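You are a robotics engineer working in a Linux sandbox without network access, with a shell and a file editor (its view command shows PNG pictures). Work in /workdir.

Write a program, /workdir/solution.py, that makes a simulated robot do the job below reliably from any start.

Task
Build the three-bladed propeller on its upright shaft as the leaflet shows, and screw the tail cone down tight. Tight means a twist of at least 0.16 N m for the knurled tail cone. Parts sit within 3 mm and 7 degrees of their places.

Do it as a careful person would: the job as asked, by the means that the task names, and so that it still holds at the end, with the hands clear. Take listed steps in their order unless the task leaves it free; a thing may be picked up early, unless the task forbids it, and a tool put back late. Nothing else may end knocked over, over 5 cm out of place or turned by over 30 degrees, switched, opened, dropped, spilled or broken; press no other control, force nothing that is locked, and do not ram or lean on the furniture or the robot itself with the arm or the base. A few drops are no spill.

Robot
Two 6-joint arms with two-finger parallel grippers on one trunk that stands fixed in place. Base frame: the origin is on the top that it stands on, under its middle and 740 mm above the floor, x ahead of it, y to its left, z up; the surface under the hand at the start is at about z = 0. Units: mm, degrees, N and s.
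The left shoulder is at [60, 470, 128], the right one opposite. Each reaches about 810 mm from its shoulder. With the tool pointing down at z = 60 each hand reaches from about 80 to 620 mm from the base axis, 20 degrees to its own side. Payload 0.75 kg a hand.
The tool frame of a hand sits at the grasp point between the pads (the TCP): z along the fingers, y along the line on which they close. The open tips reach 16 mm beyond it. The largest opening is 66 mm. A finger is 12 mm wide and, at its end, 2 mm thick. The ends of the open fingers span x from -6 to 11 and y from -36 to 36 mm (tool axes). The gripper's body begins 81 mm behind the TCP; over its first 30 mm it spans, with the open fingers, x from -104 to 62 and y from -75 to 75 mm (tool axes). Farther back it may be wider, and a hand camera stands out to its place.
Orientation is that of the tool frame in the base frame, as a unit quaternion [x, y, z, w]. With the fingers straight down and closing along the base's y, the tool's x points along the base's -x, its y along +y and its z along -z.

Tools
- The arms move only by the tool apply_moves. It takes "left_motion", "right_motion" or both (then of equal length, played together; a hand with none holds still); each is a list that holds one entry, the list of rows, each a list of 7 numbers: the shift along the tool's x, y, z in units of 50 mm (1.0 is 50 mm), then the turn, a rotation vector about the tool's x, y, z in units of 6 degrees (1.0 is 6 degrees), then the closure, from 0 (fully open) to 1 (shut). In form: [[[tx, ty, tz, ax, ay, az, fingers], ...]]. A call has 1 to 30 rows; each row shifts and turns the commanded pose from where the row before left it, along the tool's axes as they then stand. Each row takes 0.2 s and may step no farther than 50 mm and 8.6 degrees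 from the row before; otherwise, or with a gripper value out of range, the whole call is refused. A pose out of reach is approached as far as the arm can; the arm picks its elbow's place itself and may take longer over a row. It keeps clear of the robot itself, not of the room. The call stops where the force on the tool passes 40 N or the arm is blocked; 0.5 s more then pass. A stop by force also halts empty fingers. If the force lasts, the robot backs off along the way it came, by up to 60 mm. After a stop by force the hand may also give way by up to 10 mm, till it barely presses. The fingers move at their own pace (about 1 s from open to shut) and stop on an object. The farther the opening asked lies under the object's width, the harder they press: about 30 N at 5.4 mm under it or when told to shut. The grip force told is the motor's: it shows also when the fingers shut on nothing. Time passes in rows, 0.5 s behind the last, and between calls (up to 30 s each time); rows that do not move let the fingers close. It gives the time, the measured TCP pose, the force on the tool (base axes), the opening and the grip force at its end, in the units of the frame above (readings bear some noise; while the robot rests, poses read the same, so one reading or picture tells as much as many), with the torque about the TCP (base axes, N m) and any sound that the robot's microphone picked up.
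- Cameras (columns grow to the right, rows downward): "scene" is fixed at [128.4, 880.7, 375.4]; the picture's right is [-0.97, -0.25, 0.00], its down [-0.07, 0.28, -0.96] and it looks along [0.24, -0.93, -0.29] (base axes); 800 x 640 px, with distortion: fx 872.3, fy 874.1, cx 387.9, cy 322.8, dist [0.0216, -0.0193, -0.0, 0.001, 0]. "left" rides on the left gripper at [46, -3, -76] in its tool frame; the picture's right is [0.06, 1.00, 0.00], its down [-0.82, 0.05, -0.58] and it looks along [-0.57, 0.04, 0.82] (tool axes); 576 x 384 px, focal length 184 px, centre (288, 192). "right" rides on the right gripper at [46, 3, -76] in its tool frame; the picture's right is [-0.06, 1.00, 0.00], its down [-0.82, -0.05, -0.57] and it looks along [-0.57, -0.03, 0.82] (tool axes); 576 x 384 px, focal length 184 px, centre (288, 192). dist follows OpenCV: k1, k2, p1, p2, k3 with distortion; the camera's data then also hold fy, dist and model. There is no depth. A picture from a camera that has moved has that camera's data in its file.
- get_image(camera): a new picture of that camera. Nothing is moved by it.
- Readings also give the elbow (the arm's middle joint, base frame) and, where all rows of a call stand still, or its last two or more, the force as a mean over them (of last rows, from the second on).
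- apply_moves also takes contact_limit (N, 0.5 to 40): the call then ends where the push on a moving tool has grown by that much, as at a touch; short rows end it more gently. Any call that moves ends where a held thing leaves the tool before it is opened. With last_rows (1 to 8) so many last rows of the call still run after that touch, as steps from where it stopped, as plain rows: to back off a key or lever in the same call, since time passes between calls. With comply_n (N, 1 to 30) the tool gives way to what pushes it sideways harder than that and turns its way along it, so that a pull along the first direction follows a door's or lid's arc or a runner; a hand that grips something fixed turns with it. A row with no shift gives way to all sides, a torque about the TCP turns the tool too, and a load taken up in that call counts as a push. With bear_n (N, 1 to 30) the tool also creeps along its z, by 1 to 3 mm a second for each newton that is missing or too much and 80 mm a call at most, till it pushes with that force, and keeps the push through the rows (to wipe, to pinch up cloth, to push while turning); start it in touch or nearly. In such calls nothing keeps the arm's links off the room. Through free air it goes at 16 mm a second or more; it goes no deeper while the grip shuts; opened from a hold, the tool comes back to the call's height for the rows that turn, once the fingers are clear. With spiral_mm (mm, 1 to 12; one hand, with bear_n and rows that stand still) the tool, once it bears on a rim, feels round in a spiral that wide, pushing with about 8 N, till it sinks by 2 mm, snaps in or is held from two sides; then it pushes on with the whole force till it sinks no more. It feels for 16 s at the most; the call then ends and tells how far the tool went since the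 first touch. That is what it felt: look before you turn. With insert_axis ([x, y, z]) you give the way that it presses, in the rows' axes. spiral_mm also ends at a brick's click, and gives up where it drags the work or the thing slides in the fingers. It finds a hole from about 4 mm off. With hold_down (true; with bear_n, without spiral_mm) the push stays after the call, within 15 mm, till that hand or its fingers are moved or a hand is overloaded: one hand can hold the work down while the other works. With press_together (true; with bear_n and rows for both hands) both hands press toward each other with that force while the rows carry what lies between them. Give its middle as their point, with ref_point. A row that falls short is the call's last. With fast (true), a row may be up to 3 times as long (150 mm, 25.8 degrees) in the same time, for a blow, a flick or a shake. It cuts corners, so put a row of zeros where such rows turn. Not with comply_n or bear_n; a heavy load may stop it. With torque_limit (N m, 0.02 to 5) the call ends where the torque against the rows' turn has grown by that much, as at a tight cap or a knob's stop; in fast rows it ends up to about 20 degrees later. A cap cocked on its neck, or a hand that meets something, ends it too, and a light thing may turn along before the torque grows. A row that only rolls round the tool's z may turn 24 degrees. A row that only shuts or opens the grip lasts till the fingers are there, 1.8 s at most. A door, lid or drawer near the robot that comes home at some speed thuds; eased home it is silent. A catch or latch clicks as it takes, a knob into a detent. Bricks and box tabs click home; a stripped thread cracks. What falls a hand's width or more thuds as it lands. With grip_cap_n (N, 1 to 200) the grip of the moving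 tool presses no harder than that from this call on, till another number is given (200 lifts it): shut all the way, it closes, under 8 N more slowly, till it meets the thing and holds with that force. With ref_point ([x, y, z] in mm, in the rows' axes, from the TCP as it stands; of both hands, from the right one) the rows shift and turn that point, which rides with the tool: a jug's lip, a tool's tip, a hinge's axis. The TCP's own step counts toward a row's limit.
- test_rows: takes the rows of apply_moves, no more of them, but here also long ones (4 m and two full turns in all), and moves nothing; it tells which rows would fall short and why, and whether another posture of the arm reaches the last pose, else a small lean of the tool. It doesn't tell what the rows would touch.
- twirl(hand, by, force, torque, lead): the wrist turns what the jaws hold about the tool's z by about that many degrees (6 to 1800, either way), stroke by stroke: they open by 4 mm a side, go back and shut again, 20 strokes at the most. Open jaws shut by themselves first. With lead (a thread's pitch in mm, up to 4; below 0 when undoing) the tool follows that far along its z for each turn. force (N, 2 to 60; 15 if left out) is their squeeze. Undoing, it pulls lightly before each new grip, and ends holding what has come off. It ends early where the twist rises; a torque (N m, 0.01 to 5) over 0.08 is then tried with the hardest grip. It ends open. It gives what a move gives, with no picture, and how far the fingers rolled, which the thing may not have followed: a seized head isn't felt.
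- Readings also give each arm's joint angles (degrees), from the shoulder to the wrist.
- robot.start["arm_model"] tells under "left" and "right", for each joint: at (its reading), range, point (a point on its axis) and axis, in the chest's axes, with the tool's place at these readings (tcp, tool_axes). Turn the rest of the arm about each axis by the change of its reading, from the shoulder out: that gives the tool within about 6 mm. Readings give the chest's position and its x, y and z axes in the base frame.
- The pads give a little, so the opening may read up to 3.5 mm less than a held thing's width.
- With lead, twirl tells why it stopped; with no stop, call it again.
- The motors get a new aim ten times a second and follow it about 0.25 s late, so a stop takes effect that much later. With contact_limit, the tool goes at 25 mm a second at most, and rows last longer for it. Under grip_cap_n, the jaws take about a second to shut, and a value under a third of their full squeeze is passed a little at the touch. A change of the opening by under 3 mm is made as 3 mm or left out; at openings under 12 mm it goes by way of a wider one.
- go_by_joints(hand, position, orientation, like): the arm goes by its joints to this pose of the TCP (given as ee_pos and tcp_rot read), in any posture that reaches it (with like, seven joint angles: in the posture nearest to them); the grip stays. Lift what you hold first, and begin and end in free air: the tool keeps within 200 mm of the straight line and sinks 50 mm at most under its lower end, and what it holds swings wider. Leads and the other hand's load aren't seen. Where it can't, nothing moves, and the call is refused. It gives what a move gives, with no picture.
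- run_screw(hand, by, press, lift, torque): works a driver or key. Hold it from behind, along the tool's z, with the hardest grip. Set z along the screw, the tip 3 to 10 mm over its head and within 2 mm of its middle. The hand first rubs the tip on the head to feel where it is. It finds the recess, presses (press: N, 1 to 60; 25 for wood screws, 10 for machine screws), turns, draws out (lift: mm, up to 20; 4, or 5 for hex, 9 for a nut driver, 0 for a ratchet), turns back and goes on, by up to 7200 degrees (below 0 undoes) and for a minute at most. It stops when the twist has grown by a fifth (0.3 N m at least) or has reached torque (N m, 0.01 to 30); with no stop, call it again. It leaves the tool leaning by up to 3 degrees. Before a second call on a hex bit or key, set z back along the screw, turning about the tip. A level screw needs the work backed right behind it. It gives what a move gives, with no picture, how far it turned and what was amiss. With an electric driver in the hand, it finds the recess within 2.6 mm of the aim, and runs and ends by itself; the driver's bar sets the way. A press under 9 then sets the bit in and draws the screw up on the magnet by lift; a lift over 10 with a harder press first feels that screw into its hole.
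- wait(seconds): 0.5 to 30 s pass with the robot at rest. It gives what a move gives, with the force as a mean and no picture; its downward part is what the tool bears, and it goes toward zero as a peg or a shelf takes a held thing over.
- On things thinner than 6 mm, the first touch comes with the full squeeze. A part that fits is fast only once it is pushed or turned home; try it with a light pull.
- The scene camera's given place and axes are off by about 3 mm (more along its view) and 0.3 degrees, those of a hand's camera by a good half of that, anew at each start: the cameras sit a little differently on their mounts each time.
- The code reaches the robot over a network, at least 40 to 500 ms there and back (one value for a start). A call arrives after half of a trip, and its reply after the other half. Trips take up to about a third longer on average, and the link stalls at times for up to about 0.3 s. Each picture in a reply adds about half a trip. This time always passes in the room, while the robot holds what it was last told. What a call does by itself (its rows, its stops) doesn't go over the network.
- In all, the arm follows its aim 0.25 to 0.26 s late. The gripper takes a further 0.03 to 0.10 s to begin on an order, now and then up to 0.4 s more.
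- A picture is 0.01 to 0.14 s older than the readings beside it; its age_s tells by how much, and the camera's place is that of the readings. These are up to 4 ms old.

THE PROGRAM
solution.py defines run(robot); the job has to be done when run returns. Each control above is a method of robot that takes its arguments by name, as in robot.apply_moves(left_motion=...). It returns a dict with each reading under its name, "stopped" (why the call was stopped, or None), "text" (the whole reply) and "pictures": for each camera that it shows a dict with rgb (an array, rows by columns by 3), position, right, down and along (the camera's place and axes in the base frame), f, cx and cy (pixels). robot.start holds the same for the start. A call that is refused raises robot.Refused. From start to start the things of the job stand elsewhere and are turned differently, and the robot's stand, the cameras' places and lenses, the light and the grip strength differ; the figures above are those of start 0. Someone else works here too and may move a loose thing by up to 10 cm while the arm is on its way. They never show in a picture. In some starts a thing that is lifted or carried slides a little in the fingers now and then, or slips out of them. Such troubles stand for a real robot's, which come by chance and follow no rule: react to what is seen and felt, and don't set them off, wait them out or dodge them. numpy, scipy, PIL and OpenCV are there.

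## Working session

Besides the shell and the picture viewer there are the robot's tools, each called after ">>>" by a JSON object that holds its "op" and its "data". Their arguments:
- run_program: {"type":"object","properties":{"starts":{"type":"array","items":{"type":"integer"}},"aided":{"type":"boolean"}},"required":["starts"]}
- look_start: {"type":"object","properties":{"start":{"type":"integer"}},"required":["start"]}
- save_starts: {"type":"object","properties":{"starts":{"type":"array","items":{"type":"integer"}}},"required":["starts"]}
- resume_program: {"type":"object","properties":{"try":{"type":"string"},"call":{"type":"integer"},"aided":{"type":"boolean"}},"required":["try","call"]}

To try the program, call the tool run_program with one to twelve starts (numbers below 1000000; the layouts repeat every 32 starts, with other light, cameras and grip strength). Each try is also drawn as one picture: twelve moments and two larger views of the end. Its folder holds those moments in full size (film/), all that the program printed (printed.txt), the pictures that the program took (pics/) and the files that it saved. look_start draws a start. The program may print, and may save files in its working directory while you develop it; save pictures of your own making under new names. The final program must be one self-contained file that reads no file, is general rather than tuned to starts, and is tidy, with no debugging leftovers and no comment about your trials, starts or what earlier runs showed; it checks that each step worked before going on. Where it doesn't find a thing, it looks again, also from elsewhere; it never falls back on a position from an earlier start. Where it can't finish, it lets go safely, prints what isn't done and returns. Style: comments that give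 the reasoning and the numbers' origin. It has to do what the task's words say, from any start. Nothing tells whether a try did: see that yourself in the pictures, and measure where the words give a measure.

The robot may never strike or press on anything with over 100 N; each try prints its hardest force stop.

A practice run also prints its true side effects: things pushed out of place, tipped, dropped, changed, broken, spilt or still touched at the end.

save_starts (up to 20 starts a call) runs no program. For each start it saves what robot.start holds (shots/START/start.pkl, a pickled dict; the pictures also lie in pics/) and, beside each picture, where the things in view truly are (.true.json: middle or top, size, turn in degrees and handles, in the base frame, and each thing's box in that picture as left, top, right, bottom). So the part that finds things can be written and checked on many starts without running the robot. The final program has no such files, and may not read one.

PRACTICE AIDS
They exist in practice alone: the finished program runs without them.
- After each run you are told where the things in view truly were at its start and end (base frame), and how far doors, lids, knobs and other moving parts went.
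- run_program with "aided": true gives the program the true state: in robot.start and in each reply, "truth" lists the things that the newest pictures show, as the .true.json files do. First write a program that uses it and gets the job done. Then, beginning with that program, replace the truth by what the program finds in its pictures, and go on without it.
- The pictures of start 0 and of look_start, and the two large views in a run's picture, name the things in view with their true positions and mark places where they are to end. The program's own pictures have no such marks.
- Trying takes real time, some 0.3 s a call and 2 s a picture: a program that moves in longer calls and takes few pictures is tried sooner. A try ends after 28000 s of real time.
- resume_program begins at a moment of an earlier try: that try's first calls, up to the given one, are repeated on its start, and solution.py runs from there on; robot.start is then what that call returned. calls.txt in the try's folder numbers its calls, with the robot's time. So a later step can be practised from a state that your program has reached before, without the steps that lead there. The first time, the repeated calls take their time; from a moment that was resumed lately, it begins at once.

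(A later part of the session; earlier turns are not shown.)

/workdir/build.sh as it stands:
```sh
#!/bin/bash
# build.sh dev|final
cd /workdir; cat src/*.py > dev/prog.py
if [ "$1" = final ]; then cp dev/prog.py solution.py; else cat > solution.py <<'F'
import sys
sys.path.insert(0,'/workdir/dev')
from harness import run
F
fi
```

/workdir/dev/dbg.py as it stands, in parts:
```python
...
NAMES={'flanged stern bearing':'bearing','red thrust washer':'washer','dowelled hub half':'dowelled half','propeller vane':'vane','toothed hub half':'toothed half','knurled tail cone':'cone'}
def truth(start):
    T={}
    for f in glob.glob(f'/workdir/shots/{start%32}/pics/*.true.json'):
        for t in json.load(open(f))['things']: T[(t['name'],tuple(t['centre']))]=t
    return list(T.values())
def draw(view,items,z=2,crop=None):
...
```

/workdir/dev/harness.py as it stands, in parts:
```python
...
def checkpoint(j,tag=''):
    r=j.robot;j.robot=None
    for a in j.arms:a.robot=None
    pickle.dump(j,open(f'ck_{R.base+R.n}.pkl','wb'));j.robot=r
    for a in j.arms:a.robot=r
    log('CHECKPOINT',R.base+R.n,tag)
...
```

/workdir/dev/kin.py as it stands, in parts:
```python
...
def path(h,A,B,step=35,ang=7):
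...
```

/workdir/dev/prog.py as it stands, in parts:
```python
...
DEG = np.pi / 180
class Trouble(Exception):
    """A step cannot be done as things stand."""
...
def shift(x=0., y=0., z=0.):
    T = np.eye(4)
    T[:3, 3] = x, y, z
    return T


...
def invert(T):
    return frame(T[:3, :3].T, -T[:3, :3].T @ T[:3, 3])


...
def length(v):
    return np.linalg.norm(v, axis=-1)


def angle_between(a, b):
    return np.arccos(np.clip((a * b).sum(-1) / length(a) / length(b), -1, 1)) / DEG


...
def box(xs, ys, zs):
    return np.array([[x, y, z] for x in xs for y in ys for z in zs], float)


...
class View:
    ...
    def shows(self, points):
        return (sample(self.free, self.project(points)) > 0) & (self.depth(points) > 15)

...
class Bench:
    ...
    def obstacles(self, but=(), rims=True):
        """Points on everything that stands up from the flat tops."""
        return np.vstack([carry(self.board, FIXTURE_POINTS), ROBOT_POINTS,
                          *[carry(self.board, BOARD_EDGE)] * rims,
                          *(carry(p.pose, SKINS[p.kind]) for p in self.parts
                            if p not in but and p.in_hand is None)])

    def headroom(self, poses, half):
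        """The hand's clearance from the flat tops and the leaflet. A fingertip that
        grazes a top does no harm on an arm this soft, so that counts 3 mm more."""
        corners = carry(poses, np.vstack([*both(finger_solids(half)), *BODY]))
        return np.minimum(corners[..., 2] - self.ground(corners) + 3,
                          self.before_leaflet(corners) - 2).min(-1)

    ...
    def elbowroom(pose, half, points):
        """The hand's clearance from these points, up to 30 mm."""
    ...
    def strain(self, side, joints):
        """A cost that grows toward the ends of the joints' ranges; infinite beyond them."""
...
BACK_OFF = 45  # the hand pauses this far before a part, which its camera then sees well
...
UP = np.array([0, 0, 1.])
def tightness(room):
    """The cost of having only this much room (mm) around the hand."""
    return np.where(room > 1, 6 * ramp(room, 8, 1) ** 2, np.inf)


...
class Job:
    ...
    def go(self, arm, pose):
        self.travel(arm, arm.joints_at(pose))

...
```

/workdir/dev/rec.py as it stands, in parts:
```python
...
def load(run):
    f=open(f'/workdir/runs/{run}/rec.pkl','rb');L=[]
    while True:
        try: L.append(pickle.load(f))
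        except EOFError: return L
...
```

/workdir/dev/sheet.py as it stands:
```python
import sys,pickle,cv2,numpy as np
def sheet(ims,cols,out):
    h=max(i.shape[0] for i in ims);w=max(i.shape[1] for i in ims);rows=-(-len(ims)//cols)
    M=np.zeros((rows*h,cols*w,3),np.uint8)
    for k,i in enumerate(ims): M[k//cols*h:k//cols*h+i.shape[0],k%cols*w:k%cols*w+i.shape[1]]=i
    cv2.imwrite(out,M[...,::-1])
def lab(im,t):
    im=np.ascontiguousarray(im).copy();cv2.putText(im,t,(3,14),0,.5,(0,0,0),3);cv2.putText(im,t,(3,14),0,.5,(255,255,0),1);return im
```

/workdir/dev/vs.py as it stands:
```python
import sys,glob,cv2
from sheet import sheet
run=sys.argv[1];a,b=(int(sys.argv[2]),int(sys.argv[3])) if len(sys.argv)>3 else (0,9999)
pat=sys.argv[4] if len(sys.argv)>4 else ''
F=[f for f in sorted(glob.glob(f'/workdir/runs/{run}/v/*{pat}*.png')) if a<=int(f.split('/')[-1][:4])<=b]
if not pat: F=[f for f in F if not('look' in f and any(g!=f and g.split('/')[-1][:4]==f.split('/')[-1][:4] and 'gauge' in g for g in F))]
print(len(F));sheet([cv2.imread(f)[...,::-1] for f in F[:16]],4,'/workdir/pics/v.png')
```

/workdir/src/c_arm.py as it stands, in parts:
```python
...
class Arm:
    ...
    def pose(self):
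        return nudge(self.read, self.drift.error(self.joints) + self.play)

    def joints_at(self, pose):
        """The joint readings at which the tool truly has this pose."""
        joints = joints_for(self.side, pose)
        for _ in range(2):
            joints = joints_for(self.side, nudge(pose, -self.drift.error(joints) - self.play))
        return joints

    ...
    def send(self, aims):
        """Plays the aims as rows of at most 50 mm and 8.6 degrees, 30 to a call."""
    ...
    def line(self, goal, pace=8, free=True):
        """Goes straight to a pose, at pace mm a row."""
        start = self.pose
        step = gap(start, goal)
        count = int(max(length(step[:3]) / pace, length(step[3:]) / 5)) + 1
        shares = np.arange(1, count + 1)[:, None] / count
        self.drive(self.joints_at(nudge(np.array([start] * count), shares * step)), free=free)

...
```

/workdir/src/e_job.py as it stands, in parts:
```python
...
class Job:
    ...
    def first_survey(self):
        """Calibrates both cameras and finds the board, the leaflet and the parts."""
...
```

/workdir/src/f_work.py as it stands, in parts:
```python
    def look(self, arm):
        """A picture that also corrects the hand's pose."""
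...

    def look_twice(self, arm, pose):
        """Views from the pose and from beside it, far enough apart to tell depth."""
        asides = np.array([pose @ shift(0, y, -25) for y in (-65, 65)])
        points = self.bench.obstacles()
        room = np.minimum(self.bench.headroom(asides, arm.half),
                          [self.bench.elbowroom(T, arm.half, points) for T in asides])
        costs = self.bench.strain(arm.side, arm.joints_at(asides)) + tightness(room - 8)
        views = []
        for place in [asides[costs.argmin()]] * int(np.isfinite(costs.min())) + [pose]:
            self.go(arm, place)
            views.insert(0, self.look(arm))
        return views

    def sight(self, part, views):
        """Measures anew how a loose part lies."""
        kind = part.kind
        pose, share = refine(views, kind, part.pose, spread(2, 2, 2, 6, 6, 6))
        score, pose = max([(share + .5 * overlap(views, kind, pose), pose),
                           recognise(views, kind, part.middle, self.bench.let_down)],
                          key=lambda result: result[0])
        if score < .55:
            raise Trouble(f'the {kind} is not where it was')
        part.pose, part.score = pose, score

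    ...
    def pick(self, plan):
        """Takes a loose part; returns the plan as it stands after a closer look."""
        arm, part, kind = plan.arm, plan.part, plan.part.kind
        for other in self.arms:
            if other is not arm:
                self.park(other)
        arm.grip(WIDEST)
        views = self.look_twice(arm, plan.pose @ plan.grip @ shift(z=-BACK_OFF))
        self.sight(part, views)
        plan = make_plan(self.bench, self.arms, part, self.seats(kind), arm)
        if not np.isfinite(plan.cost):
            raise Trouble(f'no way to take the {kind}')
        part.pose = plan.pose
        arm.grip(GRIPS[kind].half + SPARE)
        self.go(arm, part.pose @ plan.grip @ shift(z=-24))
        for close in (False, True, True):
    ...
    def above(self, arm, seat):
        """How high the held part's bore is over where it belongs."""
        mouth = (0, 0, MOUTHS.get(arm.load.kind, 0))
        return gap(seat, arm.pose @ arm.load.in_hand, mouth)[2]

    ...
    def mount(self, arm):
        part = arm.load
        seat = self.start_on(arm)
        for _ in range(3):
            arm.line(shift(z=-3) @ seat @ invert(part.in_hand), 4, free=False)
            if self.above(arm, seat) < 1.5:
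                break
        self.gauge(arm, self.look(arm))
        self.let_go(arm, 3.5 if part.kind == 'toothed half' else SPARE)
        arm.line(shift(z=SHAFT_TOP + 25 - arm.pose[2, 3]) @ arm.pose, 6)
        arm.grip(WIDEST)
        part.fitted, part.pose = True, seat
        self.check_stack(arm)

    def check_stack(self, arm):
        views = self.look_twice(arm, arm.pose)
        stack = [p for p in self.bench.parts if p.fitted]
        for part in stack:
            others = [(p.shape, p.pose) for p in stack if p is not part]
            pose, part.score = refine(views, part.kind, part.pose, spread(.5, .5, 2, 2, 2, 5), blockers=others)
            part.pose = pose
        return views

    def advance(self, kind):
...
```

```bash
cd /workdir && cat runs/012_start3/log.txt | cut -c1-170
```

```text
[29 60s] CHECKPOINT 29 bearing
[29 60s] === PLAN bearing right cost 0.2 at [331. -70.  12.] lean 10 grip 10 rest None
[33 60s] sight bearing 1.11 [331.6 -69.9  12. ] tilt 1.1 xhead -0.0 zhead -152
[45 84s] grip right 0 -> 10.5 32.9
[47 84s] gauge 0.78 [-0.2  0.1 26.7] [0. 0. 0.]
[47 84s] picked bearing right cost 0.2 at [332. -70.  12.] lean 9 grip 10 rest None
[47 84s] CHECKPOINT 47 mount
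[49 84s] gauge 0.79 [ 0.6  0.  25.7] [ 0.6 -0.7  0.1]
[53 84s] gauge 0.78 [ 0.7  0.  25.2] [ 0.6 -1.   0. ]
[58 84s] gauge 0.78 [ 0.8  0.  25. ] [ 0.6 -1.2 -0. ]
[60 84s] gauge 0.78 [ 0.8  0.  24.9] [ 0.6 -1.2 -0. ]
[64 84s] gauge 0.78 [ 0.8  0.  24.9] [ 0.6 -1.3 -0. ]
[65 115s] above [ 0.3 -0.5 84.5 -0.2  0.4 -0.2]
[66 116s] above [ 0.5 -0.5 82.4 -0.4  0.4 -0.2]
[67 118s] above [ 0.5 -0.5 80.4 -0.5  0.5 -0.2]
[68 119s] above [-0.2  0.2 76.9 -0.9  0.5  0. ]
[69 120s] above [-0.5  0.2 69.5 -1.4  0.8 -0. ]
[70 125s] above [-0.9  1.3  3.6  0.4 -0.2  0.1]
[71 127s] above [-0.9  1.2  2.3  0.5 -0.3  0.1]
[72 129s] above [-1.   1.1  2.3  0.4 -0.2  0.3]
[73 129s] gauge 0.70 [ 0.5 -0.  25. ] [ 1.  -2.1  0. ]
[81 129s] stack bearing 0.67 [ 0.2  0.  39.3] tilt 0.5 xhead -150.3 zhead -93
[81 129s] CHECKPOINT 81 washer
[81 129s] === PLAN washer left cost 0.0 at [275. 238.  20.] lean 2 grip 0 rest None
[85 129s] look left True play [ 0.23 -0.05  0.51  0.01  0.12 -0.03]
[87 129s] sight washer 1.18 [275.1 237.9  19.8] tilt 1.2 xhead -45.8 zhead -104
[98 173s] grip left 0 -> 15.25 32.5
[100 173s] gauge 0.72 [ 0.7  0.2 15.8] [0. 0. 0.]
[100 173s] picked washer left cost 0.0 at [275. 238.  20.] lean 1 grip 0 rest None
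[100 173s] CHECKPOINT 100 mount
[102 173s] gauge 0.65 [ 1.  0. 16.] [ 0.2 -2.6  0.1]
[109 173s] gauge 0.63 [ 2.   0.  18.9] [0.2 0.7 0.1]
[117 208s] settle False [-0.2  0.5  1.6  1.9  0.9  0.1]
[118 208s] gauge 0.66 [ 1.5  0.1 20.3] [ 0.1 -1.2  0.1]
[121 208s] gauge 0.68 [ 1.1  0.2 21.3] [ 0.2 -3.6  0.1]
[125 208s] gauge 0.68 [ 0.7  0.2 21.8] [ 0.1 -5.9  0.1]
[126 219s] above [-0.7  0.4 53.9  3.8  0.4  0.2]
[127 220s] above [-0.3 -0.2 53.8  3.7  0.3  0.2]
[128 222s] above [ 0.2 -0.6 49.5  4.   0.5  0.2]
[129 223s] above [-0.6  0.4 41.4  4.9  1.2  0.1]
[130 227s] above [-0.4 -2.1 24.2 -2.1 -1.1  0.1]
[131 230s] above [-0.2 -2.  23.2 -2.  -1.  -0.3]
[132 232s] above [-0.6 -2.2 13.8 -1.3 -0.5 -0.3]
[133 232s] gauge 0.69 [ 0.2 -0.  15. ] [ -1.  -21.4  -0.3]
[141 232s] stack washer 0.75 [ 0.2 -0.2 67.4] tilt 1.3 xhead 89.9 zhead -128
[141 232s] stack bearing 0.89 [ 0.7  0.2 39.4] tilt 1.6 xhead -150.3 zhead -148
[141 232s] CHECKPOINT 141 dowelled half
[141 232s] === PLAN dowelled half left cost 0.0 at [365. 163.  18.] lean 2 grip 0 rest None
[145 232s] sight dowelled half 1.04 [365.  162.7  18.6] tilt 1.6 xhead -89.5 zhead -176
[155 269s] grip left 0 -> 25.6 32.8
[157 269s] gauge 0.55 [ 3.6  0.3 17.1] [0. 0. 0.]
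[157 269s] picked dowelled half left cost 0.0 at [365. 163.  19.] lean 2 grip 0 rest None
[157 269s] CHECKPOINT 157 mount
[160 269s] gauge 0.57 [ 3.6  0.4 17.2] [0.1 0.2 0.9]
[164 269s] gauge 0.59 [ 3.7  0.3 17.2] [0.1 0.6 0.9]
[165 288s] above [ 0.2 -0.  49.3 -0.3  0.3 -0.1]
[166 289s] above [ 0.2 -0.6 44.7  0.1  0.5 -0.1]
[167 290s] above [ 0.4 -0.4 41.4  0.3  0.6 -0. ]
[168 292s] above [ 0.1 -0.5 37.4  0.7  0.9 -0. ]
[169 295s] above [-1.4 -1.4  4.5 -0.4 -0.2 -0.1]
[170 297s] above [-1.3 -1.4  4.1 -0.5 -0.1 -0.4]
[171 298s] above [-1.5 -1.5  3.9 -0.5 -0.1 -0.4]
[172 298s] gauge 0.51 [ 1.4  0.7 10.4] [-1.7 -3.4  1.5]
[180 298s] stack washer 0.00 [ 0.2 -0.2 67.4] tilt 1.3 xhead 89.9 zhead -128
[180 298s] stack bearing 0.00 [ 0.7  0.2 39.4] tilt 1.6 xhead -150.3 zhead -148
[180 298s] stack dowelled half 0.62 [ 0.1  0.1 71.1] tilt 1.7 xhead 25.7 zhead -161
[180 298s] CHECKPOINT 180 vane
[180 298s] === PLAN vane right cost 0.3 at [ 325. -215.   22.] lean 13 grip 10 rest None
[183 298s] look right True play [-0.48 -0.1  -0.01  0.01 -0.07 -0.01]
[185 298s] sight vane 1.01 [ 325.6 -214.6   22.4] tilt 17.6 xhead 114.4 zhead 176
[192 330s] grip right 0 -> 7.7 33.2
[194 330s] gauge 0.70 [ 4.3 -0.1 14.9] [0. 0. 0.]
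[194 330s] picked vane right cost 0.4 at [ 326. -215.   22.] lean 15 grip 10 rest None
[194 330s] CHECKPOINT 194 mount
[197 330s] look right True play [-0.23  0.44 -0.13 -0.02  0.01 -0.01]
[197 330s] gauge 0.73 [ 4.2  0.4 15.2] [ 0.4  0.4 -0.5]
[199 330s] look right True play [-0.33  0.42 -0.01 -0.05 -0.   -0.  ]
[199 330s] gauge 0.68 [ 4.1  0.2 15.1] [ 0.6  0.5 -0.2]
[204 330s] look right True play [ 0.06  0.5  -0.18 -0.   -0.04  0.01]
[204 330s] gauge 0.69 [ 4.1  0.4 15.2] [ 0.7  0.7 -0.3]
[207 330s] gauge 0.69 [ 4.1  0.4 15.1] [ 1.   0.7 -0.2]
[209 330s] gauge 0.69 [ 4.   0.4 15.2] [ 1.   0.9 -0.3]
[210 360s] above [-0.3 -0.8 14.4  0.8  0.1 -0. ]
[211 362s] above [-0.1 -0.9 14.2  0.8  0.1 -0. ]
[212 363s] above [-0.1 -0.9 12.5  0.6  0.1 -0.1]
[213 364s] above [-1.3 -1.9  5.2 -0.3  0.5 -0.1]
[214 366s] above [-1.2 -0.1  2.   0.1  0.1  0.3]
[215 368s] above [-1.3  0.4 -0.5  0.3  0.1  0.3]
[216 368s] gauge 0.70 [ 4.  -0.1 14.5] [1.4 0.3 0.6]
[222 368s] look right True play [-0.09  0.46  0.08 -0.02  0.04 -0.01]
[224 368s] stack washer 0.00 [ 0.2 -0.2 67.4] tilt 1.3 xhead 89.9 zhead -128
[224 368s] stack bearing 0.00 [ 0.7  0.2 39.4] tilt 1.6 xhead -150.3 zhead -147
[224 368s] stack vane 0.71 [15.6  6.9 85.2] tilt 5.0 xhead 25.5 zhead 16
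[224 368s] stack dowelled half 0.65 [ 0.1 -0.3 71.5] tilt 0.4 xhead 21.9 zhead 42
[224 368s] CHECKPOINT 224 vane
[224 368s] === PLAN vane right cost 1.1 at [ 240. -171.   24.] lean 18 grip 20 rest None
[229 368s] sight vane 0.94 [ 239.8 -171.4   23.2] tilt 26.9 xhead 166.8 zhead -147
[236 400s] grip right 0 -> 7.7 33.0
[238 400s] gauge 0.74 [ 2.3  0.1 15.7] [0. 0. 0.]
[238 400s] picked vane right cost 1.2 at [ 240. -171.   23.] lean 18 grip 20 rest None
[238 400s] CHECKPOINT 238 mount
[240 400s] gauge 0.70 [ 2.2 -0.2 14.9] [ 1.2 -0.3  1. ]
[244 400s] gauge 0.76 [ 2.3 -0.2 14.8] [ 1.  -0.5  1. ]
[245 414s] above [ 0.1  0.5 13.5  0.1 -0.1 -0.1]
[246 416s] above [ 0.   0.3 13.2 -0.  -0.1 -0.2]
[247 417s] above [-0.4 -0.1 11.5 -0.1  0.1 -0.3]
[248 418s] above [-0.4 -1.   4.  -0.8  0.6 -0.2]
[249 420s] above [-0.1 -0.2  0.5  0.4 -0.2 -0.4]
[250 420s] gauge 0.76 [ 2.  -0.1 15. ] [1.3 0.1 1.1]
[258 420s] stack washer 0.00 [ 0.2 -0.2 67.4] tilt 1.3 xhead 89.9 zhead -128
[258 420s] stack bearing 0.00 [ 0.7  0.2 39.4] tilt 1.6 xhead -150.3 zhead -147
[258 420s] stack vane 0.75 [-13.   10.6  86.2] tilt 4.3 xhead 142.1 zhead 120
[258 420s] stack vane 0.65 [15.3  6.3 88. ] tilt 4.1 xhead 23.4 zhead 25
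[258 420s] stack dowelled half 0.70 [ 0.   0.2 72.1] tilt 1.0 xhead 20.2 zhead -70
[258 420s] CHECKPOINT 258 vane
[258 420s] === PLAN vane left cost 5.1 at [454. -41.  23.] lean 22 grip 30 rest None
[261 420s] sight vane 1.15 [454.1 -41.   22.6] tilt 28.0 xhead 29.5 zhead 78
[268 452s] grip left 0 -> 7.7 32.9
[270 452s] gauge 0.78 [ 4.3  0.2 15.2] [0. 0. 0.]
[270 452s] picked vane left cost 4.7 at [454. -41.  23.] lean 21 grip 30 rest None
[270 452s] CHECKPOINT 270 mount
[272 452s] gauge 0.80 [ 4.5  0.1 14.4] [-0.6  0.5  0.1]
[278 452s] gauge 0.53 [ 4.4  0.1 14.3] [-0.8  0.7  0.1]
[285 452s] gauge 0.49 [ 4.4  0.2 14.4] [-0.8  0.5  0. ]
[288 452s] gauge 0.49 [ 2.7  0.1 17.3] [-1.9  0.6  1.7]
[289 486s] above [-0.4 -2.7 13.7 -0.6 -2.  -0.9]
[290 487s] above [-0.3 -2.7 12.8 -0.8 -1.7 -0.9]
[291 489s] above [-0.2 -2.9 12.7 -0.8 -1.7 -0.8]
[292 490s] above [ 0.2 -3.5 12.8 -0.9 -1.6 -0.6]
[293 491s] above [-1.3 -5.1  1.  -0.2 -0.9 -0.5]
[294 493s] above [-1.3 -5.3  1.1 -1.   0.1 -0.3]
[295 493s] gauge 0.53 [ 4.5 -1.  19. ] [-2.1 -2.4 -0.4]
[303 493s] stack washer 0.00 [ 0.2 -0.2 67.4] tilt 1.3 xhead 89.9 zhead -128
[303 493s] stack vane 0.56 [ -2.7 -17.   85.2] tilt 3.4 xhead -99.9 zhead -119
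[303 493s] stack bearing 0.51 [ 0.5 -0.  42.1] tilt 0.8 xhead -150.7 zhead -161
[303 493s] stack vane 0.67 [-13.1  10.7  85.7] tilt 3.8 xhead 141.5 zhead 120
[303 493s] stack vane 0.68 [15.6  5.9 85.8] tilt 3.5 xhead 22.0 zhead 11
[303 493s] stack dowelled half 0.48 [ 0.1  0.2 71.4] tilt 3.0 xhead 18.4 zhead -91
[303 493s] CHECKPOINT 303 toothed half
[303 493s] === PLAN toothed half left cost 0.3 at [437. 222.  12.] lean 1 grip 0 rest None
[307 493s] sight toothed half 1.07 [436.7 222.   12.8] tilt 1.4 xhead 28.6 zhead -36
[314 525s] grip left 0 -> 25.75 32.3
[316 525s] gauge 0.62 [ 2.6  0.1 20.4] [0. 0. 0.]
[316 525s] picked toothed half left cost 0.0 at [437. 222.  13.] lean 1 grip 0 rest None
[316 525s] CHECKPOINT 316 mount
[318 525s] gauge 0.60 [ 2.8  0.2 20. ] [-0.4  0.2  0.3]
[321 525s] gauge 0.65 [ 2.7  0.3 20.3] [-0.6  0.3  0.6]
[325 525s] gauge 0.64 [ 2.6  0.3 20.4] [-0.8  0.1  1.3]
[327 525s] gauge 0.68 [ 2.5  0.2 20.4] [-0.5  0.   1.1]
[328 545s] above [-0.5 -0.1 23.8  0.5  0.3  0.3]
[329 546s] above [-0.9  0.9 23.5  0.6  0.4  0.3]
[330 548s] above [-0.4  0.1 21.4  0.8  0.5  0.3]
[331 549s] above [-0.3  0.4 15.3  1.3  0.7  0.3]
[332 551s] above [ 0.8 -0.9  9.8 -1.1 -0.8  0. ]
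[333 553s] above [ 0.8 -1.   9.9 -1.1 -0.8  0. ]
[334 556s] above [ 0.8 -1.2 10.  -1.2 -0.7  0. ]
[335 556s] gauge 0.69 [ 2.9  0.1 20.3] [0.1 2.1 0.5]
[343 556s] stack washer 0.00 [ 0.2 -0.2 67.4] tilt 1.3 xhead 89.9 zhead -128
[343 556s] stack toothed half 0.64 [ 0.3 -0.5 92.7] tilt 1.3 xhead -100.6 zhead -88
[343 556s] stack vane 0.73 [ -3.8 -17.6  85.9] tilt 3.3 xhead -99.5 zhead -146
[343 556s] stack bearing 0.78 [ 0.7  0.1 41.7] tilt 1.2 xhead -150.6 zhead -148
[343 556s] stack vane 0.68 [-12.6  10.6  87. ] tilt 2.7 xhead 141.9 zhead 119
[343 556s] stack vane 0.77 [14.8  5.6 86.9] tilt 2.2 xhead 21.2 zhead -34
[343 556s] stack dowelled half 0.70 [ 0.2 -0.3 70.2] tilt 1.0 xhead 20.4 zhead 92
[343 556s] CHECKPOINT 343 cone
[343 556s] wall 514.6762328147888 robot 476.2887589931488
```

```bash
cd /workdir && python3 - <<'E'
import glob,cv2,sys
sys.path.insert(0,'dev')
from sheet import sheet
F=[]
for n,k in ((73,'gauge'),(102,'gauge'),(109,'gauge'),(125,'gauge'),(133,'gauge'),(164,'gauge'),(172,'gauge'),(209,'gauge'),(216,'gauge'),(272,'gauge'),(288,'gauge'),(303,'stack'),(307,'sight'),(327,'gauge'),(335,'gauge'),(341,'stack')):
    F+=glob.glob(f'runs/012_start3/v/{n:04d}_{k}.png')
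sheet([cv2.imread(f)[...,::-1] for f in F],4,'pics/v.png')
E
```

```text
(no output)
```

View /workdir/pics/v.png

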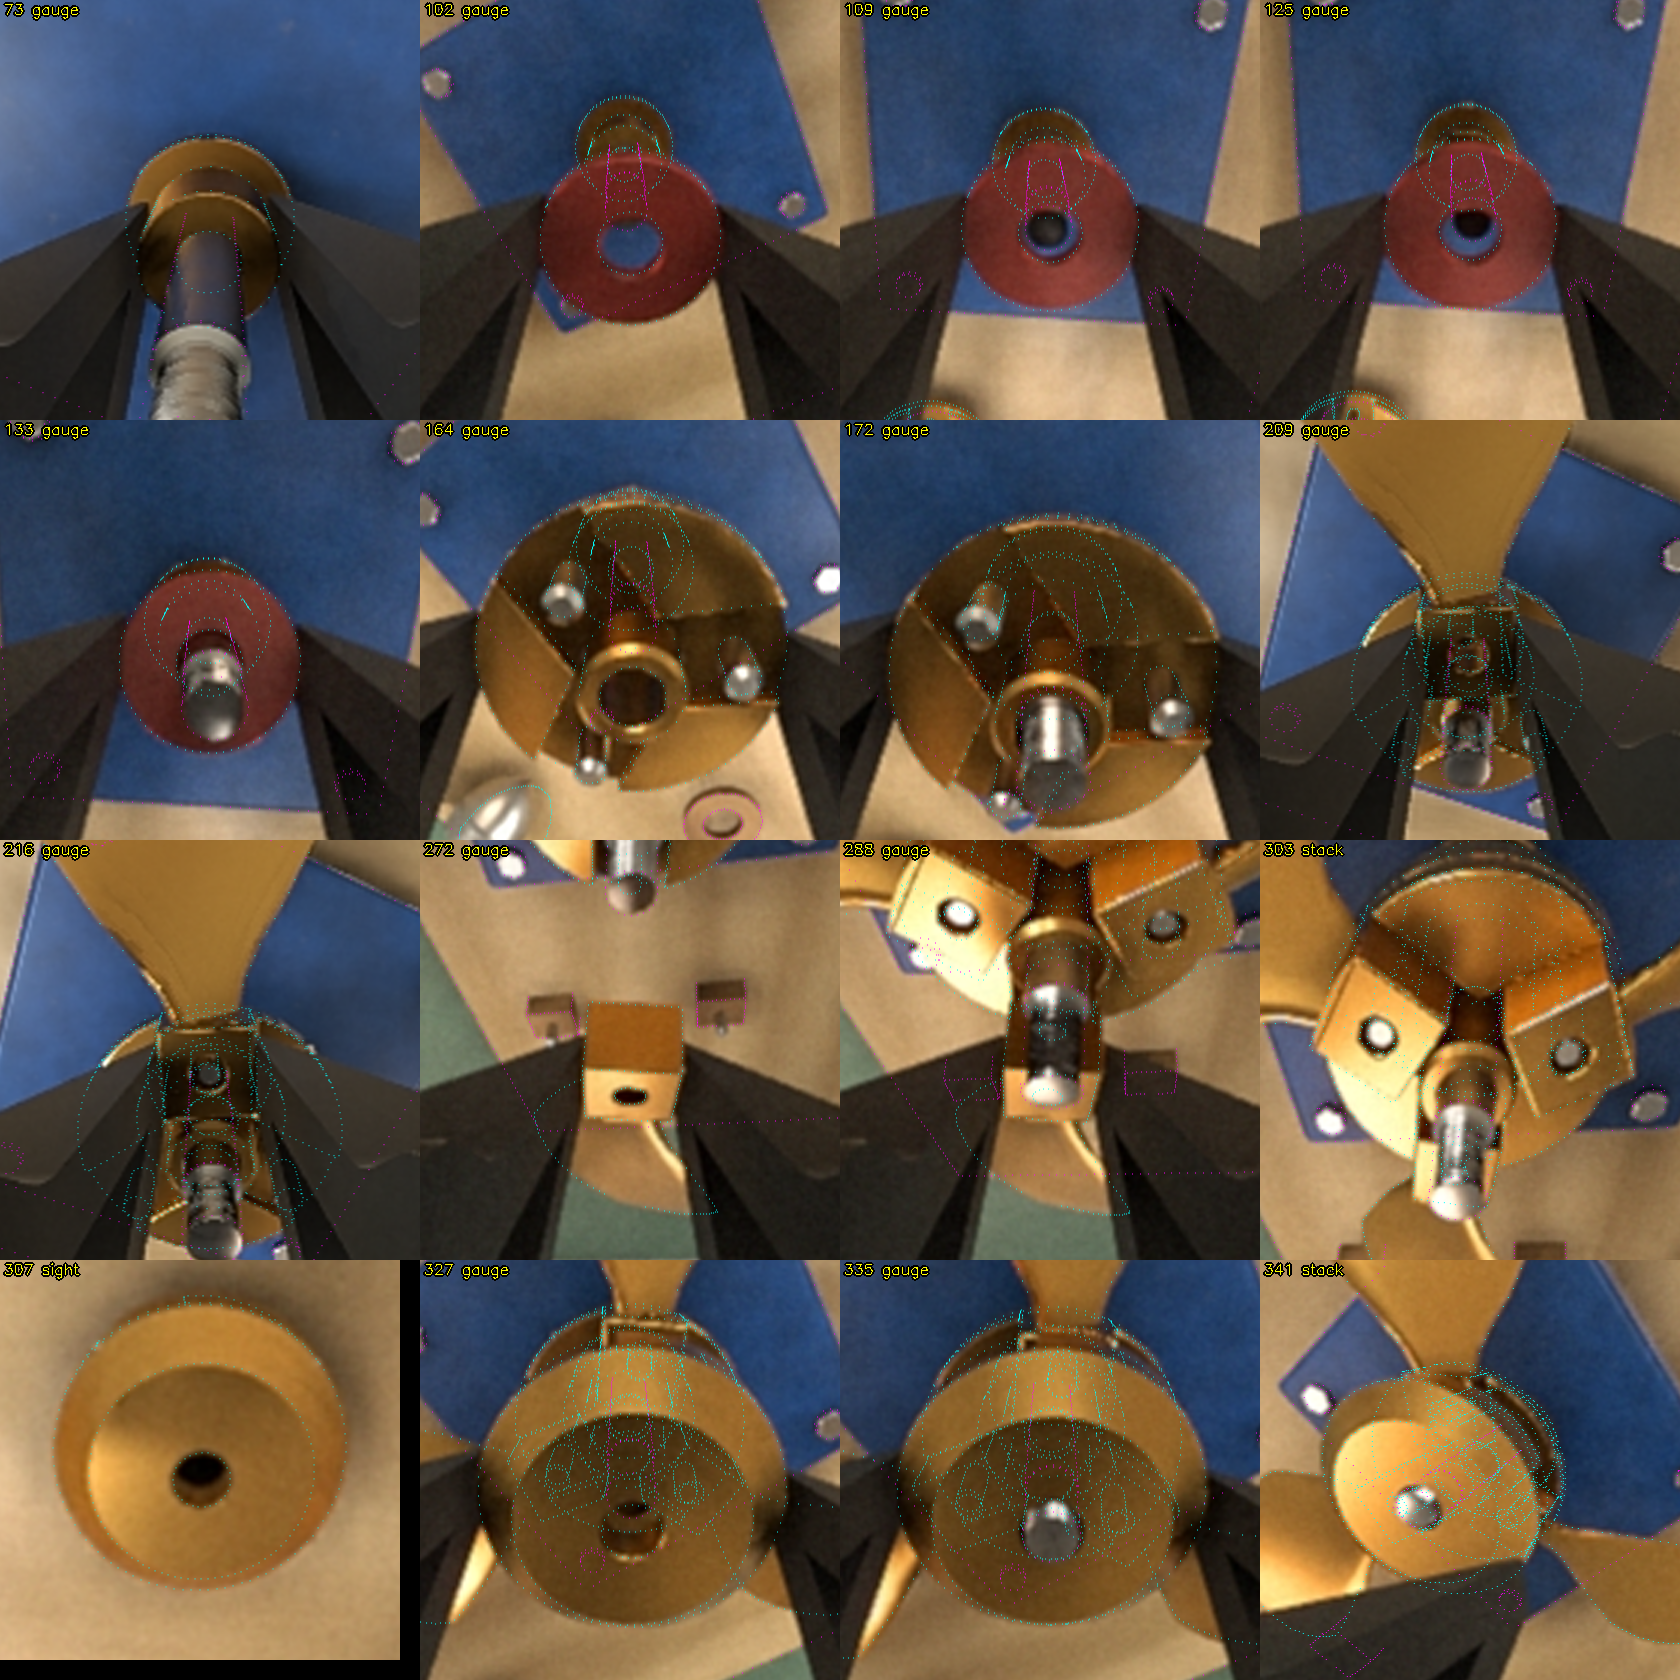

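View /workdir/runs/012_start3/film.png

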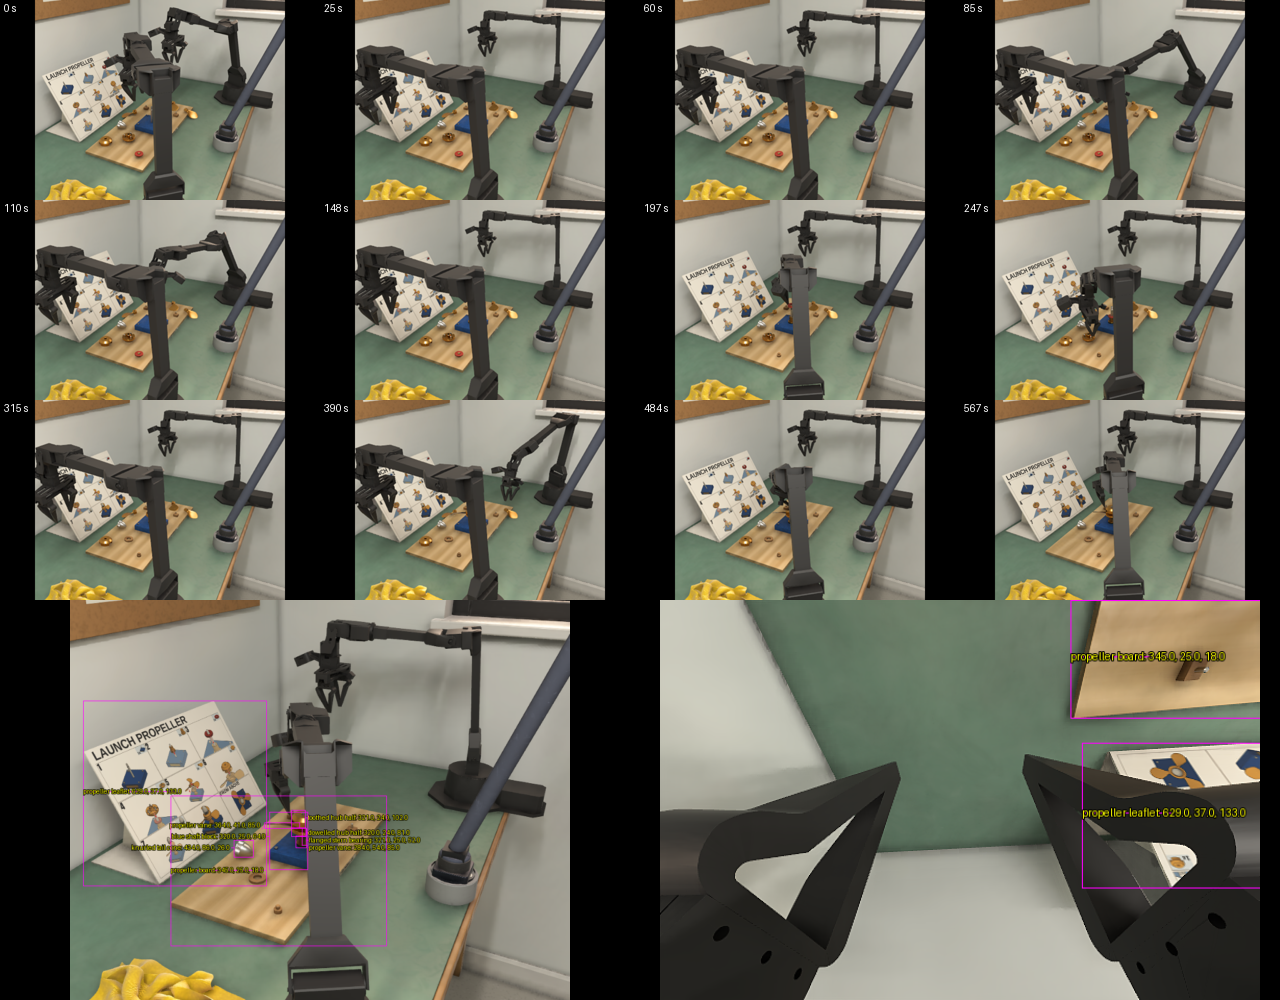

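```bash
cd /workdir/dev && python3 - <<'E'
from dbg import *
import pickle
ims=[]
for st in range(12):
    b,arms,V=pickle.load(open(f'/tmp/sv{st}.pkl','rb'))
    T=truth(st);o=f'{st} '
    for k in ('toothed half','dowelled half'):
        p=[p for p in b.parts if p.kind==k];t=[x for x in T if NAMES.get(x['name'])==k][0]
        if p: p=p[0];o+=f"{k} dyaw {(np.arctan2(p.pose[1,0],p.pose[0,0])/DEG-t['yaw']+60)%120-60:.1f} tilt {t['tilt']}; "
        if k[0]=='t' and st<6:
            vs=sorted([v for v in V if v.shows(p.middle+box((-20,20),(-20,20),(0,))).all()],key=lambda v:length(v.eye-p.middle))[:4]
            for v in vs+[vs[0]]*(4-len(vs)): ims.append(lab(draw(v,[(p.shape,p.pose,(0,255,255))],6,(p.middle,30)),f"{st} {angle_between(v.eye-p.middle,UP):.0f}deg {length(v.eye-p.middle):.0f}"))
    print(o)
sheet(ims[:16],4,'../pics/v.png')
E
```

```text
0 toothed half dyaw 1.3 tilt 0; dowelled half dyaw 0.2 tilt 0; 
1 toothed half dyaw 0.2 tilt 0; dowelled half dyaw 0.8 tilt 0; 
2 toothed half dyaw 0.5 tilt 0; dowelled half dyaw -1.0 tilt 0; 
3 toothed half dyaw 0.1 tilt 0; dowelled half dyaw 1.0 tilt 0; 
4 toothed half dyaw -0.1 tilt 0; dowelled half dyaw -22.5 tilt 21; 
5 toothed half dyaw 16.2 tilt 0; dowelled half dyaw 0.5 tilt 0; 
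6 toothed half dyaw -0.2 tilt 20; dowelled half dyaw -0.6 tilt 0; 
7 toothed half dyaw 2.6 tilt 18; dowelled half dyaw -0.2 tilt 0; 
8 toothed half dyaw -5.6 tilt 0; dowelled half dyaw 0.3 tilt 0; 
9 toothed half dyaw 2.8 tilt 0; dowelled half dyaw -0.4 tilt 0; 
10 toothed half dyaw -4.4 tilt 0; dowelled half dyaw 25.9 tilt 24; 
11 toothed half dyaw -0.8 tilt 0; dowelled half dyaw -0.5 tilt 12; 
```

View /workdir/pics/v.png

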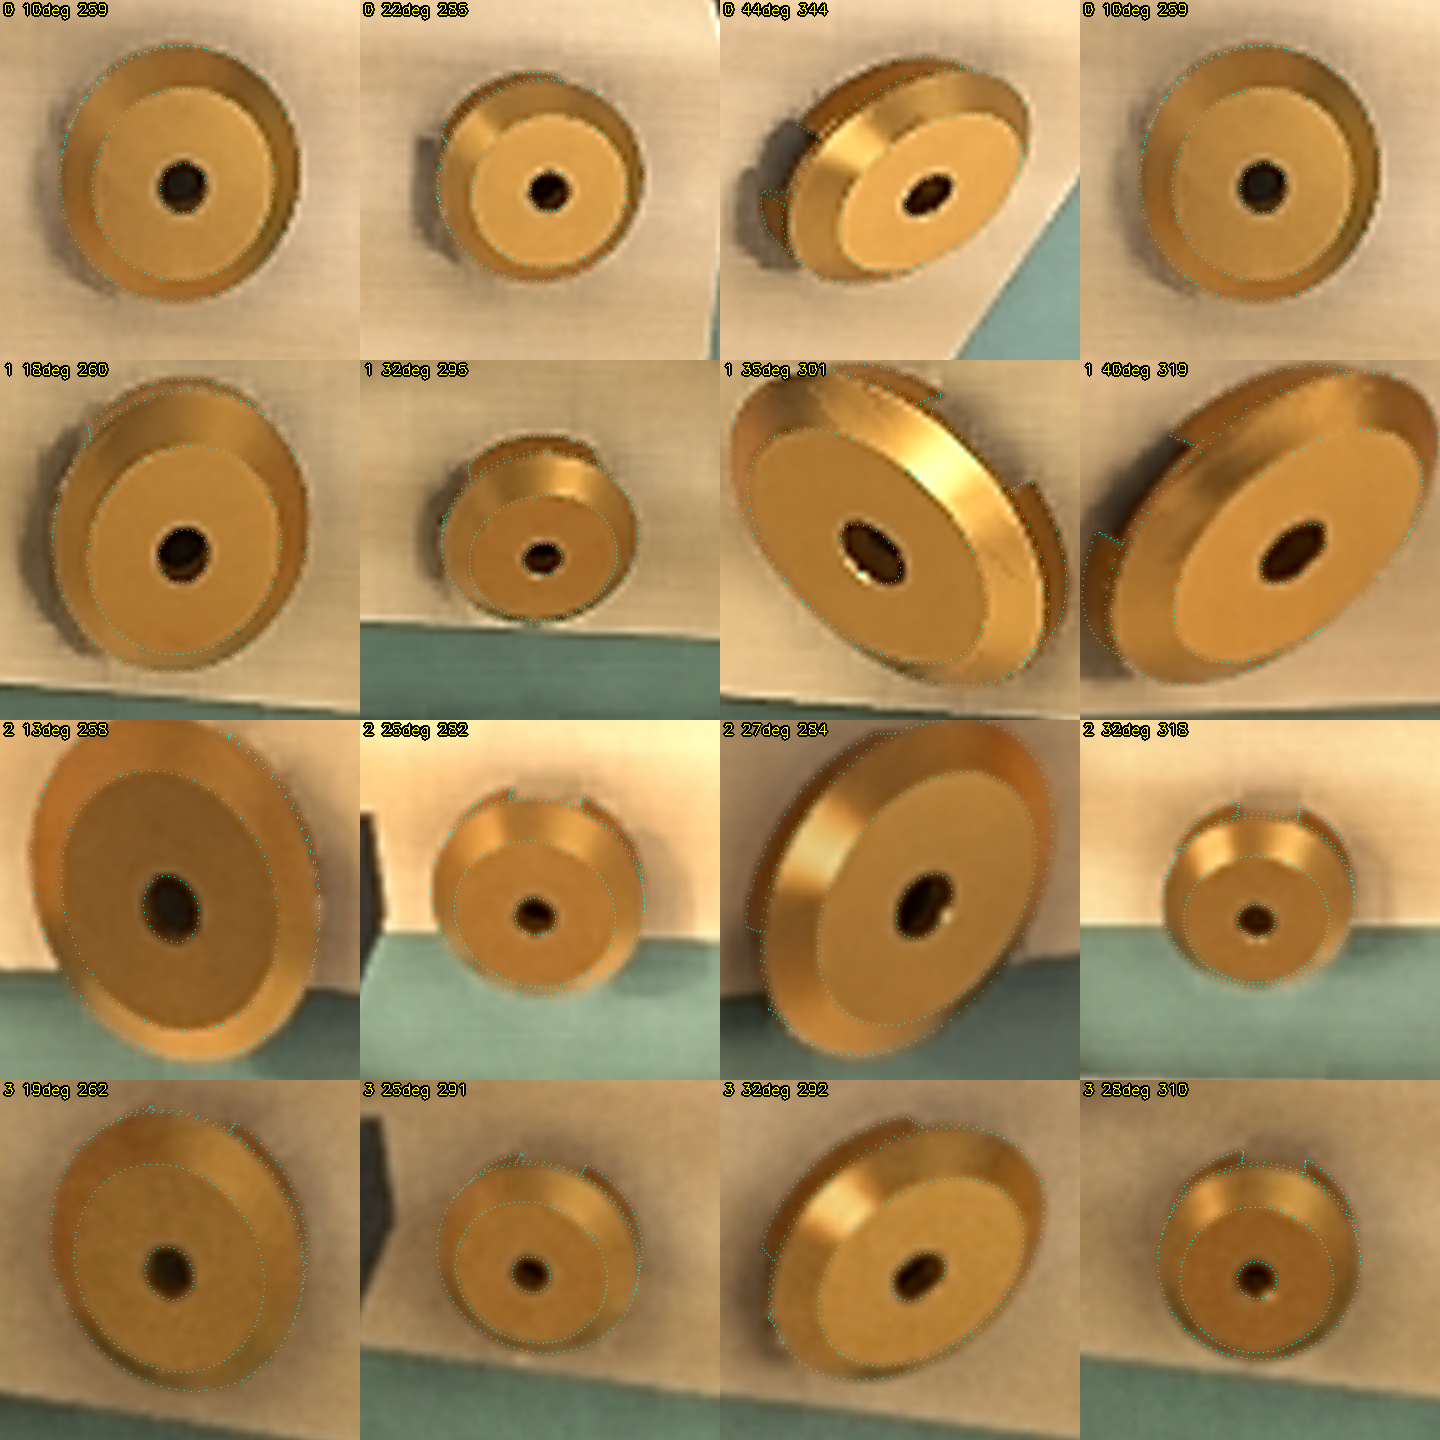

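```bash
cd /workdir && python3 - <<'E'
s=open('src/f_work.py').read()
old=s[s.index("    def look_twice("):s.index("    def sight(")]
new='''    def look_around(self, arm, pose, count=1):
        """Views from the pose and from count places beside it. Those tell depth, and the
        lower ones look in at 40 degrees, from where the hub's teeth show."""
        offsets = ((75, 0, 5), (0, 100, -5), (0, -100, -5), (0, 70, -40), (0, -70, -40))
        asides = np.array([pose @ shift(*offset) for offset in offsets])
        points = self.bench.obstacles()
        room = np.minimum(self.bench.headroom(asides, arm.half),
                          [self.bench.elbowroom(T, arm.half, points) for T in asides])
        costs = (self.bench.strain(arm.side, arm.joints_at(asides)) + tightness(room - 12)
                 + (0, 0, 0, 5, 5))
        views = []
        for place in [asides[i] for i in costs.argsort()[:count] if costs[i] < np.inf] + [pose]:
            self.go(arm, place)
            views.insert(0, self.look(arm))
        return views

'''
s=s.replace(old,new)
s=s.replace("views = self.look_twice(arm, plan.pose @ plan.grip @ shift(z=-BACK_OFF))","views = self.look_around(arm, plan.pose @ plan.grip @ shift(z=-BACK_OFF),\n                                 3 if kind == 'toothed half' else 1)")
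s=s.replace("self.look_twice(arm, arm.pose)","self.look_around(arm, arm.pose)")
s=s.replace("""        for _ in range(3):
            arm.line(shift(z=-3) @ seat @ invert(part.in_hand), 4, free=False)
            if self.above(arm, seat) < 1.5:
                break
""","""        if part.kind == 'toothed half':
            arm.line(shift(z=13) @ seat @ invert(part.in_hand), 3, free=False)
            self.above(arm, seat)
        arm.line(shift(z=-3) @ seat @ invert(part.in_hand), 3, free=False)
        self.above(arm, seat)
""")
open('src/f_work.py','w').write(s)
E
cat > dev/exp.py <<'E'
from harness import *
def main(j,R):
    if not j.bench.parts: j.first_survey();j.arms[0].send([j.arms[0].aim])
    for kind in ('bearing','washer','dowelled half','vane','toothed half'):
        for _ in range(8):
            if all(p.fitted for p in j.bench.parts if p.kind==kind): break
            j.advance(kind)
    def mount(self,arm):
        checkpoint(j,'cone in hand');raise Trouble('stop')
    Job.mount=mount
    for _ in range(5): j.advance('cone')
E
echo "012_start3 303" > dev/resume.txt; ./build.sh dev
```

```text
(no output)
```

>>> {"op": "resume_program", "data": {"try": "012_start3", "call": 303}}

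```text
start 3: the program ran to its end; ended at 596 s after 61 calls; force stops 0; side effects: none; picture: runs/013_start3/film.png
truly, at the start (base frame, mm): flanged stern bearing middle [326.0, -78.0, 26.0], turned -89.0 degrees; red thrust washer middle [270.0, 230.0, 22.0], turned -90.0 degrees; dowelled hub half middle [360.0, 155.0, 29.0], turned -90.0 degrees; propeller vane middle [207.0, -173.0, 13.0], turned 167.0 degrees; propeller vane middle [308.0, -195.0, 18.0], turned 115.0 degrees; propeller vane middle [473.0, -35.0, 13.0], turned 29.0 degrees; toothed hub half middle [432.0, 214.0, 22.0], turned 178.0 degrees; knurled tail cone middle [434.0, 87.0, 26.0], turned -134.0 degrees; blue shaft block middle [320.0, 25.0, 64.0], turned -90.0 degrees; propeller board middle [345.0, 25.0, 18.0], turned -90.0 degrees; propeller leaflet middle [629.0, 37.0, 133.0], turned -91.0 degrees; yellow duster middle [328.0, 506.0, 13.0], its own corners [[216.0, 430.0, 1.0], [433.0, 436.0, 1.0], [429.0, 591.0, 1.0], [228.0, 590.0, 1.0]], 40% lying open
truly, at the end (base frame, mm): flanged stern bearing middle [321.0, 25.0, 52.0], turned 70.0 degrees; dowelled hub half middle [320.0, 24.0, 81.0], turned 137.0 degrees; propeller vane middle [286.0, 56.0, 84.0], turned 138.0 degrees; propeller vane middle [365.0, 38.0, 84.0], turned 18.0 degrees; propeller vane middle [310.0, -21.0, 84.0], turned -102.0 degrees; toothed hub half middle [321.0, 24.0, 92.0], turned -102.0 degrees; knurled tail cone middle [434.0, 86.0, 26.0], turned -134.0 degrees; propeller board middle [345.0, 25.0, 18.0], turned -90.0 degrees; blue shaft block middle [320.0, 25.0, 64.0], turned -90.0 degrees; propeller leaflet middle [629.0, 37.0, 133.0], turned -91.0 degrees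; yellow duster middle [328.0, 506.0, 13.0], its own corners [[216.0, 430.0, 1.0], [433.0, 436.0, 1.0], [429.0, 591.0, 1.0], [228.0, 590.0, 1.0]], 40% lying open
Traceback (most recent call last):
  File "/workdir/dev/harness.py", line 25, in g
    r=f(*a,**k);after(r,*a,**k);return r
  File "/workdir/dev/prog.py", line 1328, in sight
    raise Trouble(f'the {kind} is not where it was')
prog.Trouble: the cone is not where it was
```

```bash
cd /workdir && cat runs/013_start3/log.txt | cut -c1-170 | head -40; python3 dev/vs.py 013_start3 336 400
```

```text
[303 505s] CHECKPOINT 303 toothed half
[303 505s] === PLAN toothed half left cost 0.3 at [437. 222.  12.] lean 1 grip 0 rest None
[311 505s] sight toothed half 1.01 [437.  221.9  12.3] tilt 0.5 xhead 57.6 zhead -128
[323 534s] grip left 0 -> 25.75 33.0
[325 534s] gauge 0.67 [ 2.4 -0.1 19.4] [0. 0. 0.]
[325 534s] picked toothed half left cost 0.1 at [437. 222.  12.] lean 0 grip 0 rest None
[325 534s] CHECKPOINT 325 mount
[327 534s] gauge 0.70 [ 2.8 -0.1 19.5] [-0.   0.9 -0.2]
[332 534s] gauge 0.71 [ 2.8  0.  19.5] [-0.5  0.9 -0.3]
[336 534s] gauge 0.71 [ 2.9  0.  19.5] [-0.5  0.8 -0.3]
[338 534s] gauge 0.72 [ 2.9  0.  19.5] [-0.7  0.8 -0.4]
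[344 534s] gauge 0.71 [ 2.8 -0.  19.6] [-0.5  0.8 -0.5]
[345 566s] above [ 0.7 -0.2 28.  -0.1  0.2 -0. ]
[346 568s] above [ 0.8 -0.9 27.8 -0.3  0.1 -0. ]
[347 569s] above [ 0.6 -0.6 25.3  0.   0.2 -0.1]
[348 570s] above [ 0.  -1.  19.7  0.5  0.4 -0. ]
[349 572s] above [-0.8 -0.3 13.3  1.2  0.9 -0.1]
[350 573s] above [-0.3 -0.7 10.1  0.   0.1  0. ]
[351 575s] above [-0.1 -1.6  1.2 -0.5 -0.2  0.2]
[352 575s] gauge 0.72 [ 2.5  0.1 19.7] [-0.5  0.2 -0.5]
[360 575s] stack washer 0.00 [ 0.2 -0.2 67.4] tilt 1.3 xhead 89.9 zhead -128
[360 575s] stack toothed half 0.62 [ 0.3 -0.4 83. ] tilt 0.7 xhead -101.9 zhead -33
[360 575s] stack vane 0.63 [  0.  -17.8  85.1] tilt 3.1 xhead -106.7 zhead -124
[360 575s] stack bearing 0.42 [ 0.2  0.1 40.6] tilt 0.7 xhead -150.6 zhead -137
[360 575s] stack vane 0.73 [-12.2  10.7  87. ] tilt 3.5 xhead 137.3 zhead 110
[360 575s] stack vane 0.63 [15.3  5.7 87. ] tilt 3.2 xhead 16.5 zhead -7
[360 575s] stack dowelled half 0.60 [-0.2 -0.7 69.8] tilt 3.7 xhead 15.9 zhead 75
[360 575s] CHECKPOINT 360 cone
[360 575s] === PLAN cone left cost 17.1 at [453. 105.  32.] lean 3 grip 100 rest [104.2 -59.1  19.6] tilt 106.0 xhead -150.0 zhead 30
Traceback (most recent call last):
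  File "/workdir/dev/harness.py", line 61, in run
    exp.main(J,R)
    ~~~~~~~~^^^^^
  File "/workdir/dev/exp.py", line 11, in main
    for _ in range(5): j.advance('cone')
                       ~~~~~~~~~^^^^^^^^
  File "/workdir/dev/harness.py", line 40, in g
    def g(*a,**k): fn(*a,**k);return f(*a,**k)
                                     ~^^^^^^^^
  File "/workdir/dev/prog.py", line 1500, in advance
10
```

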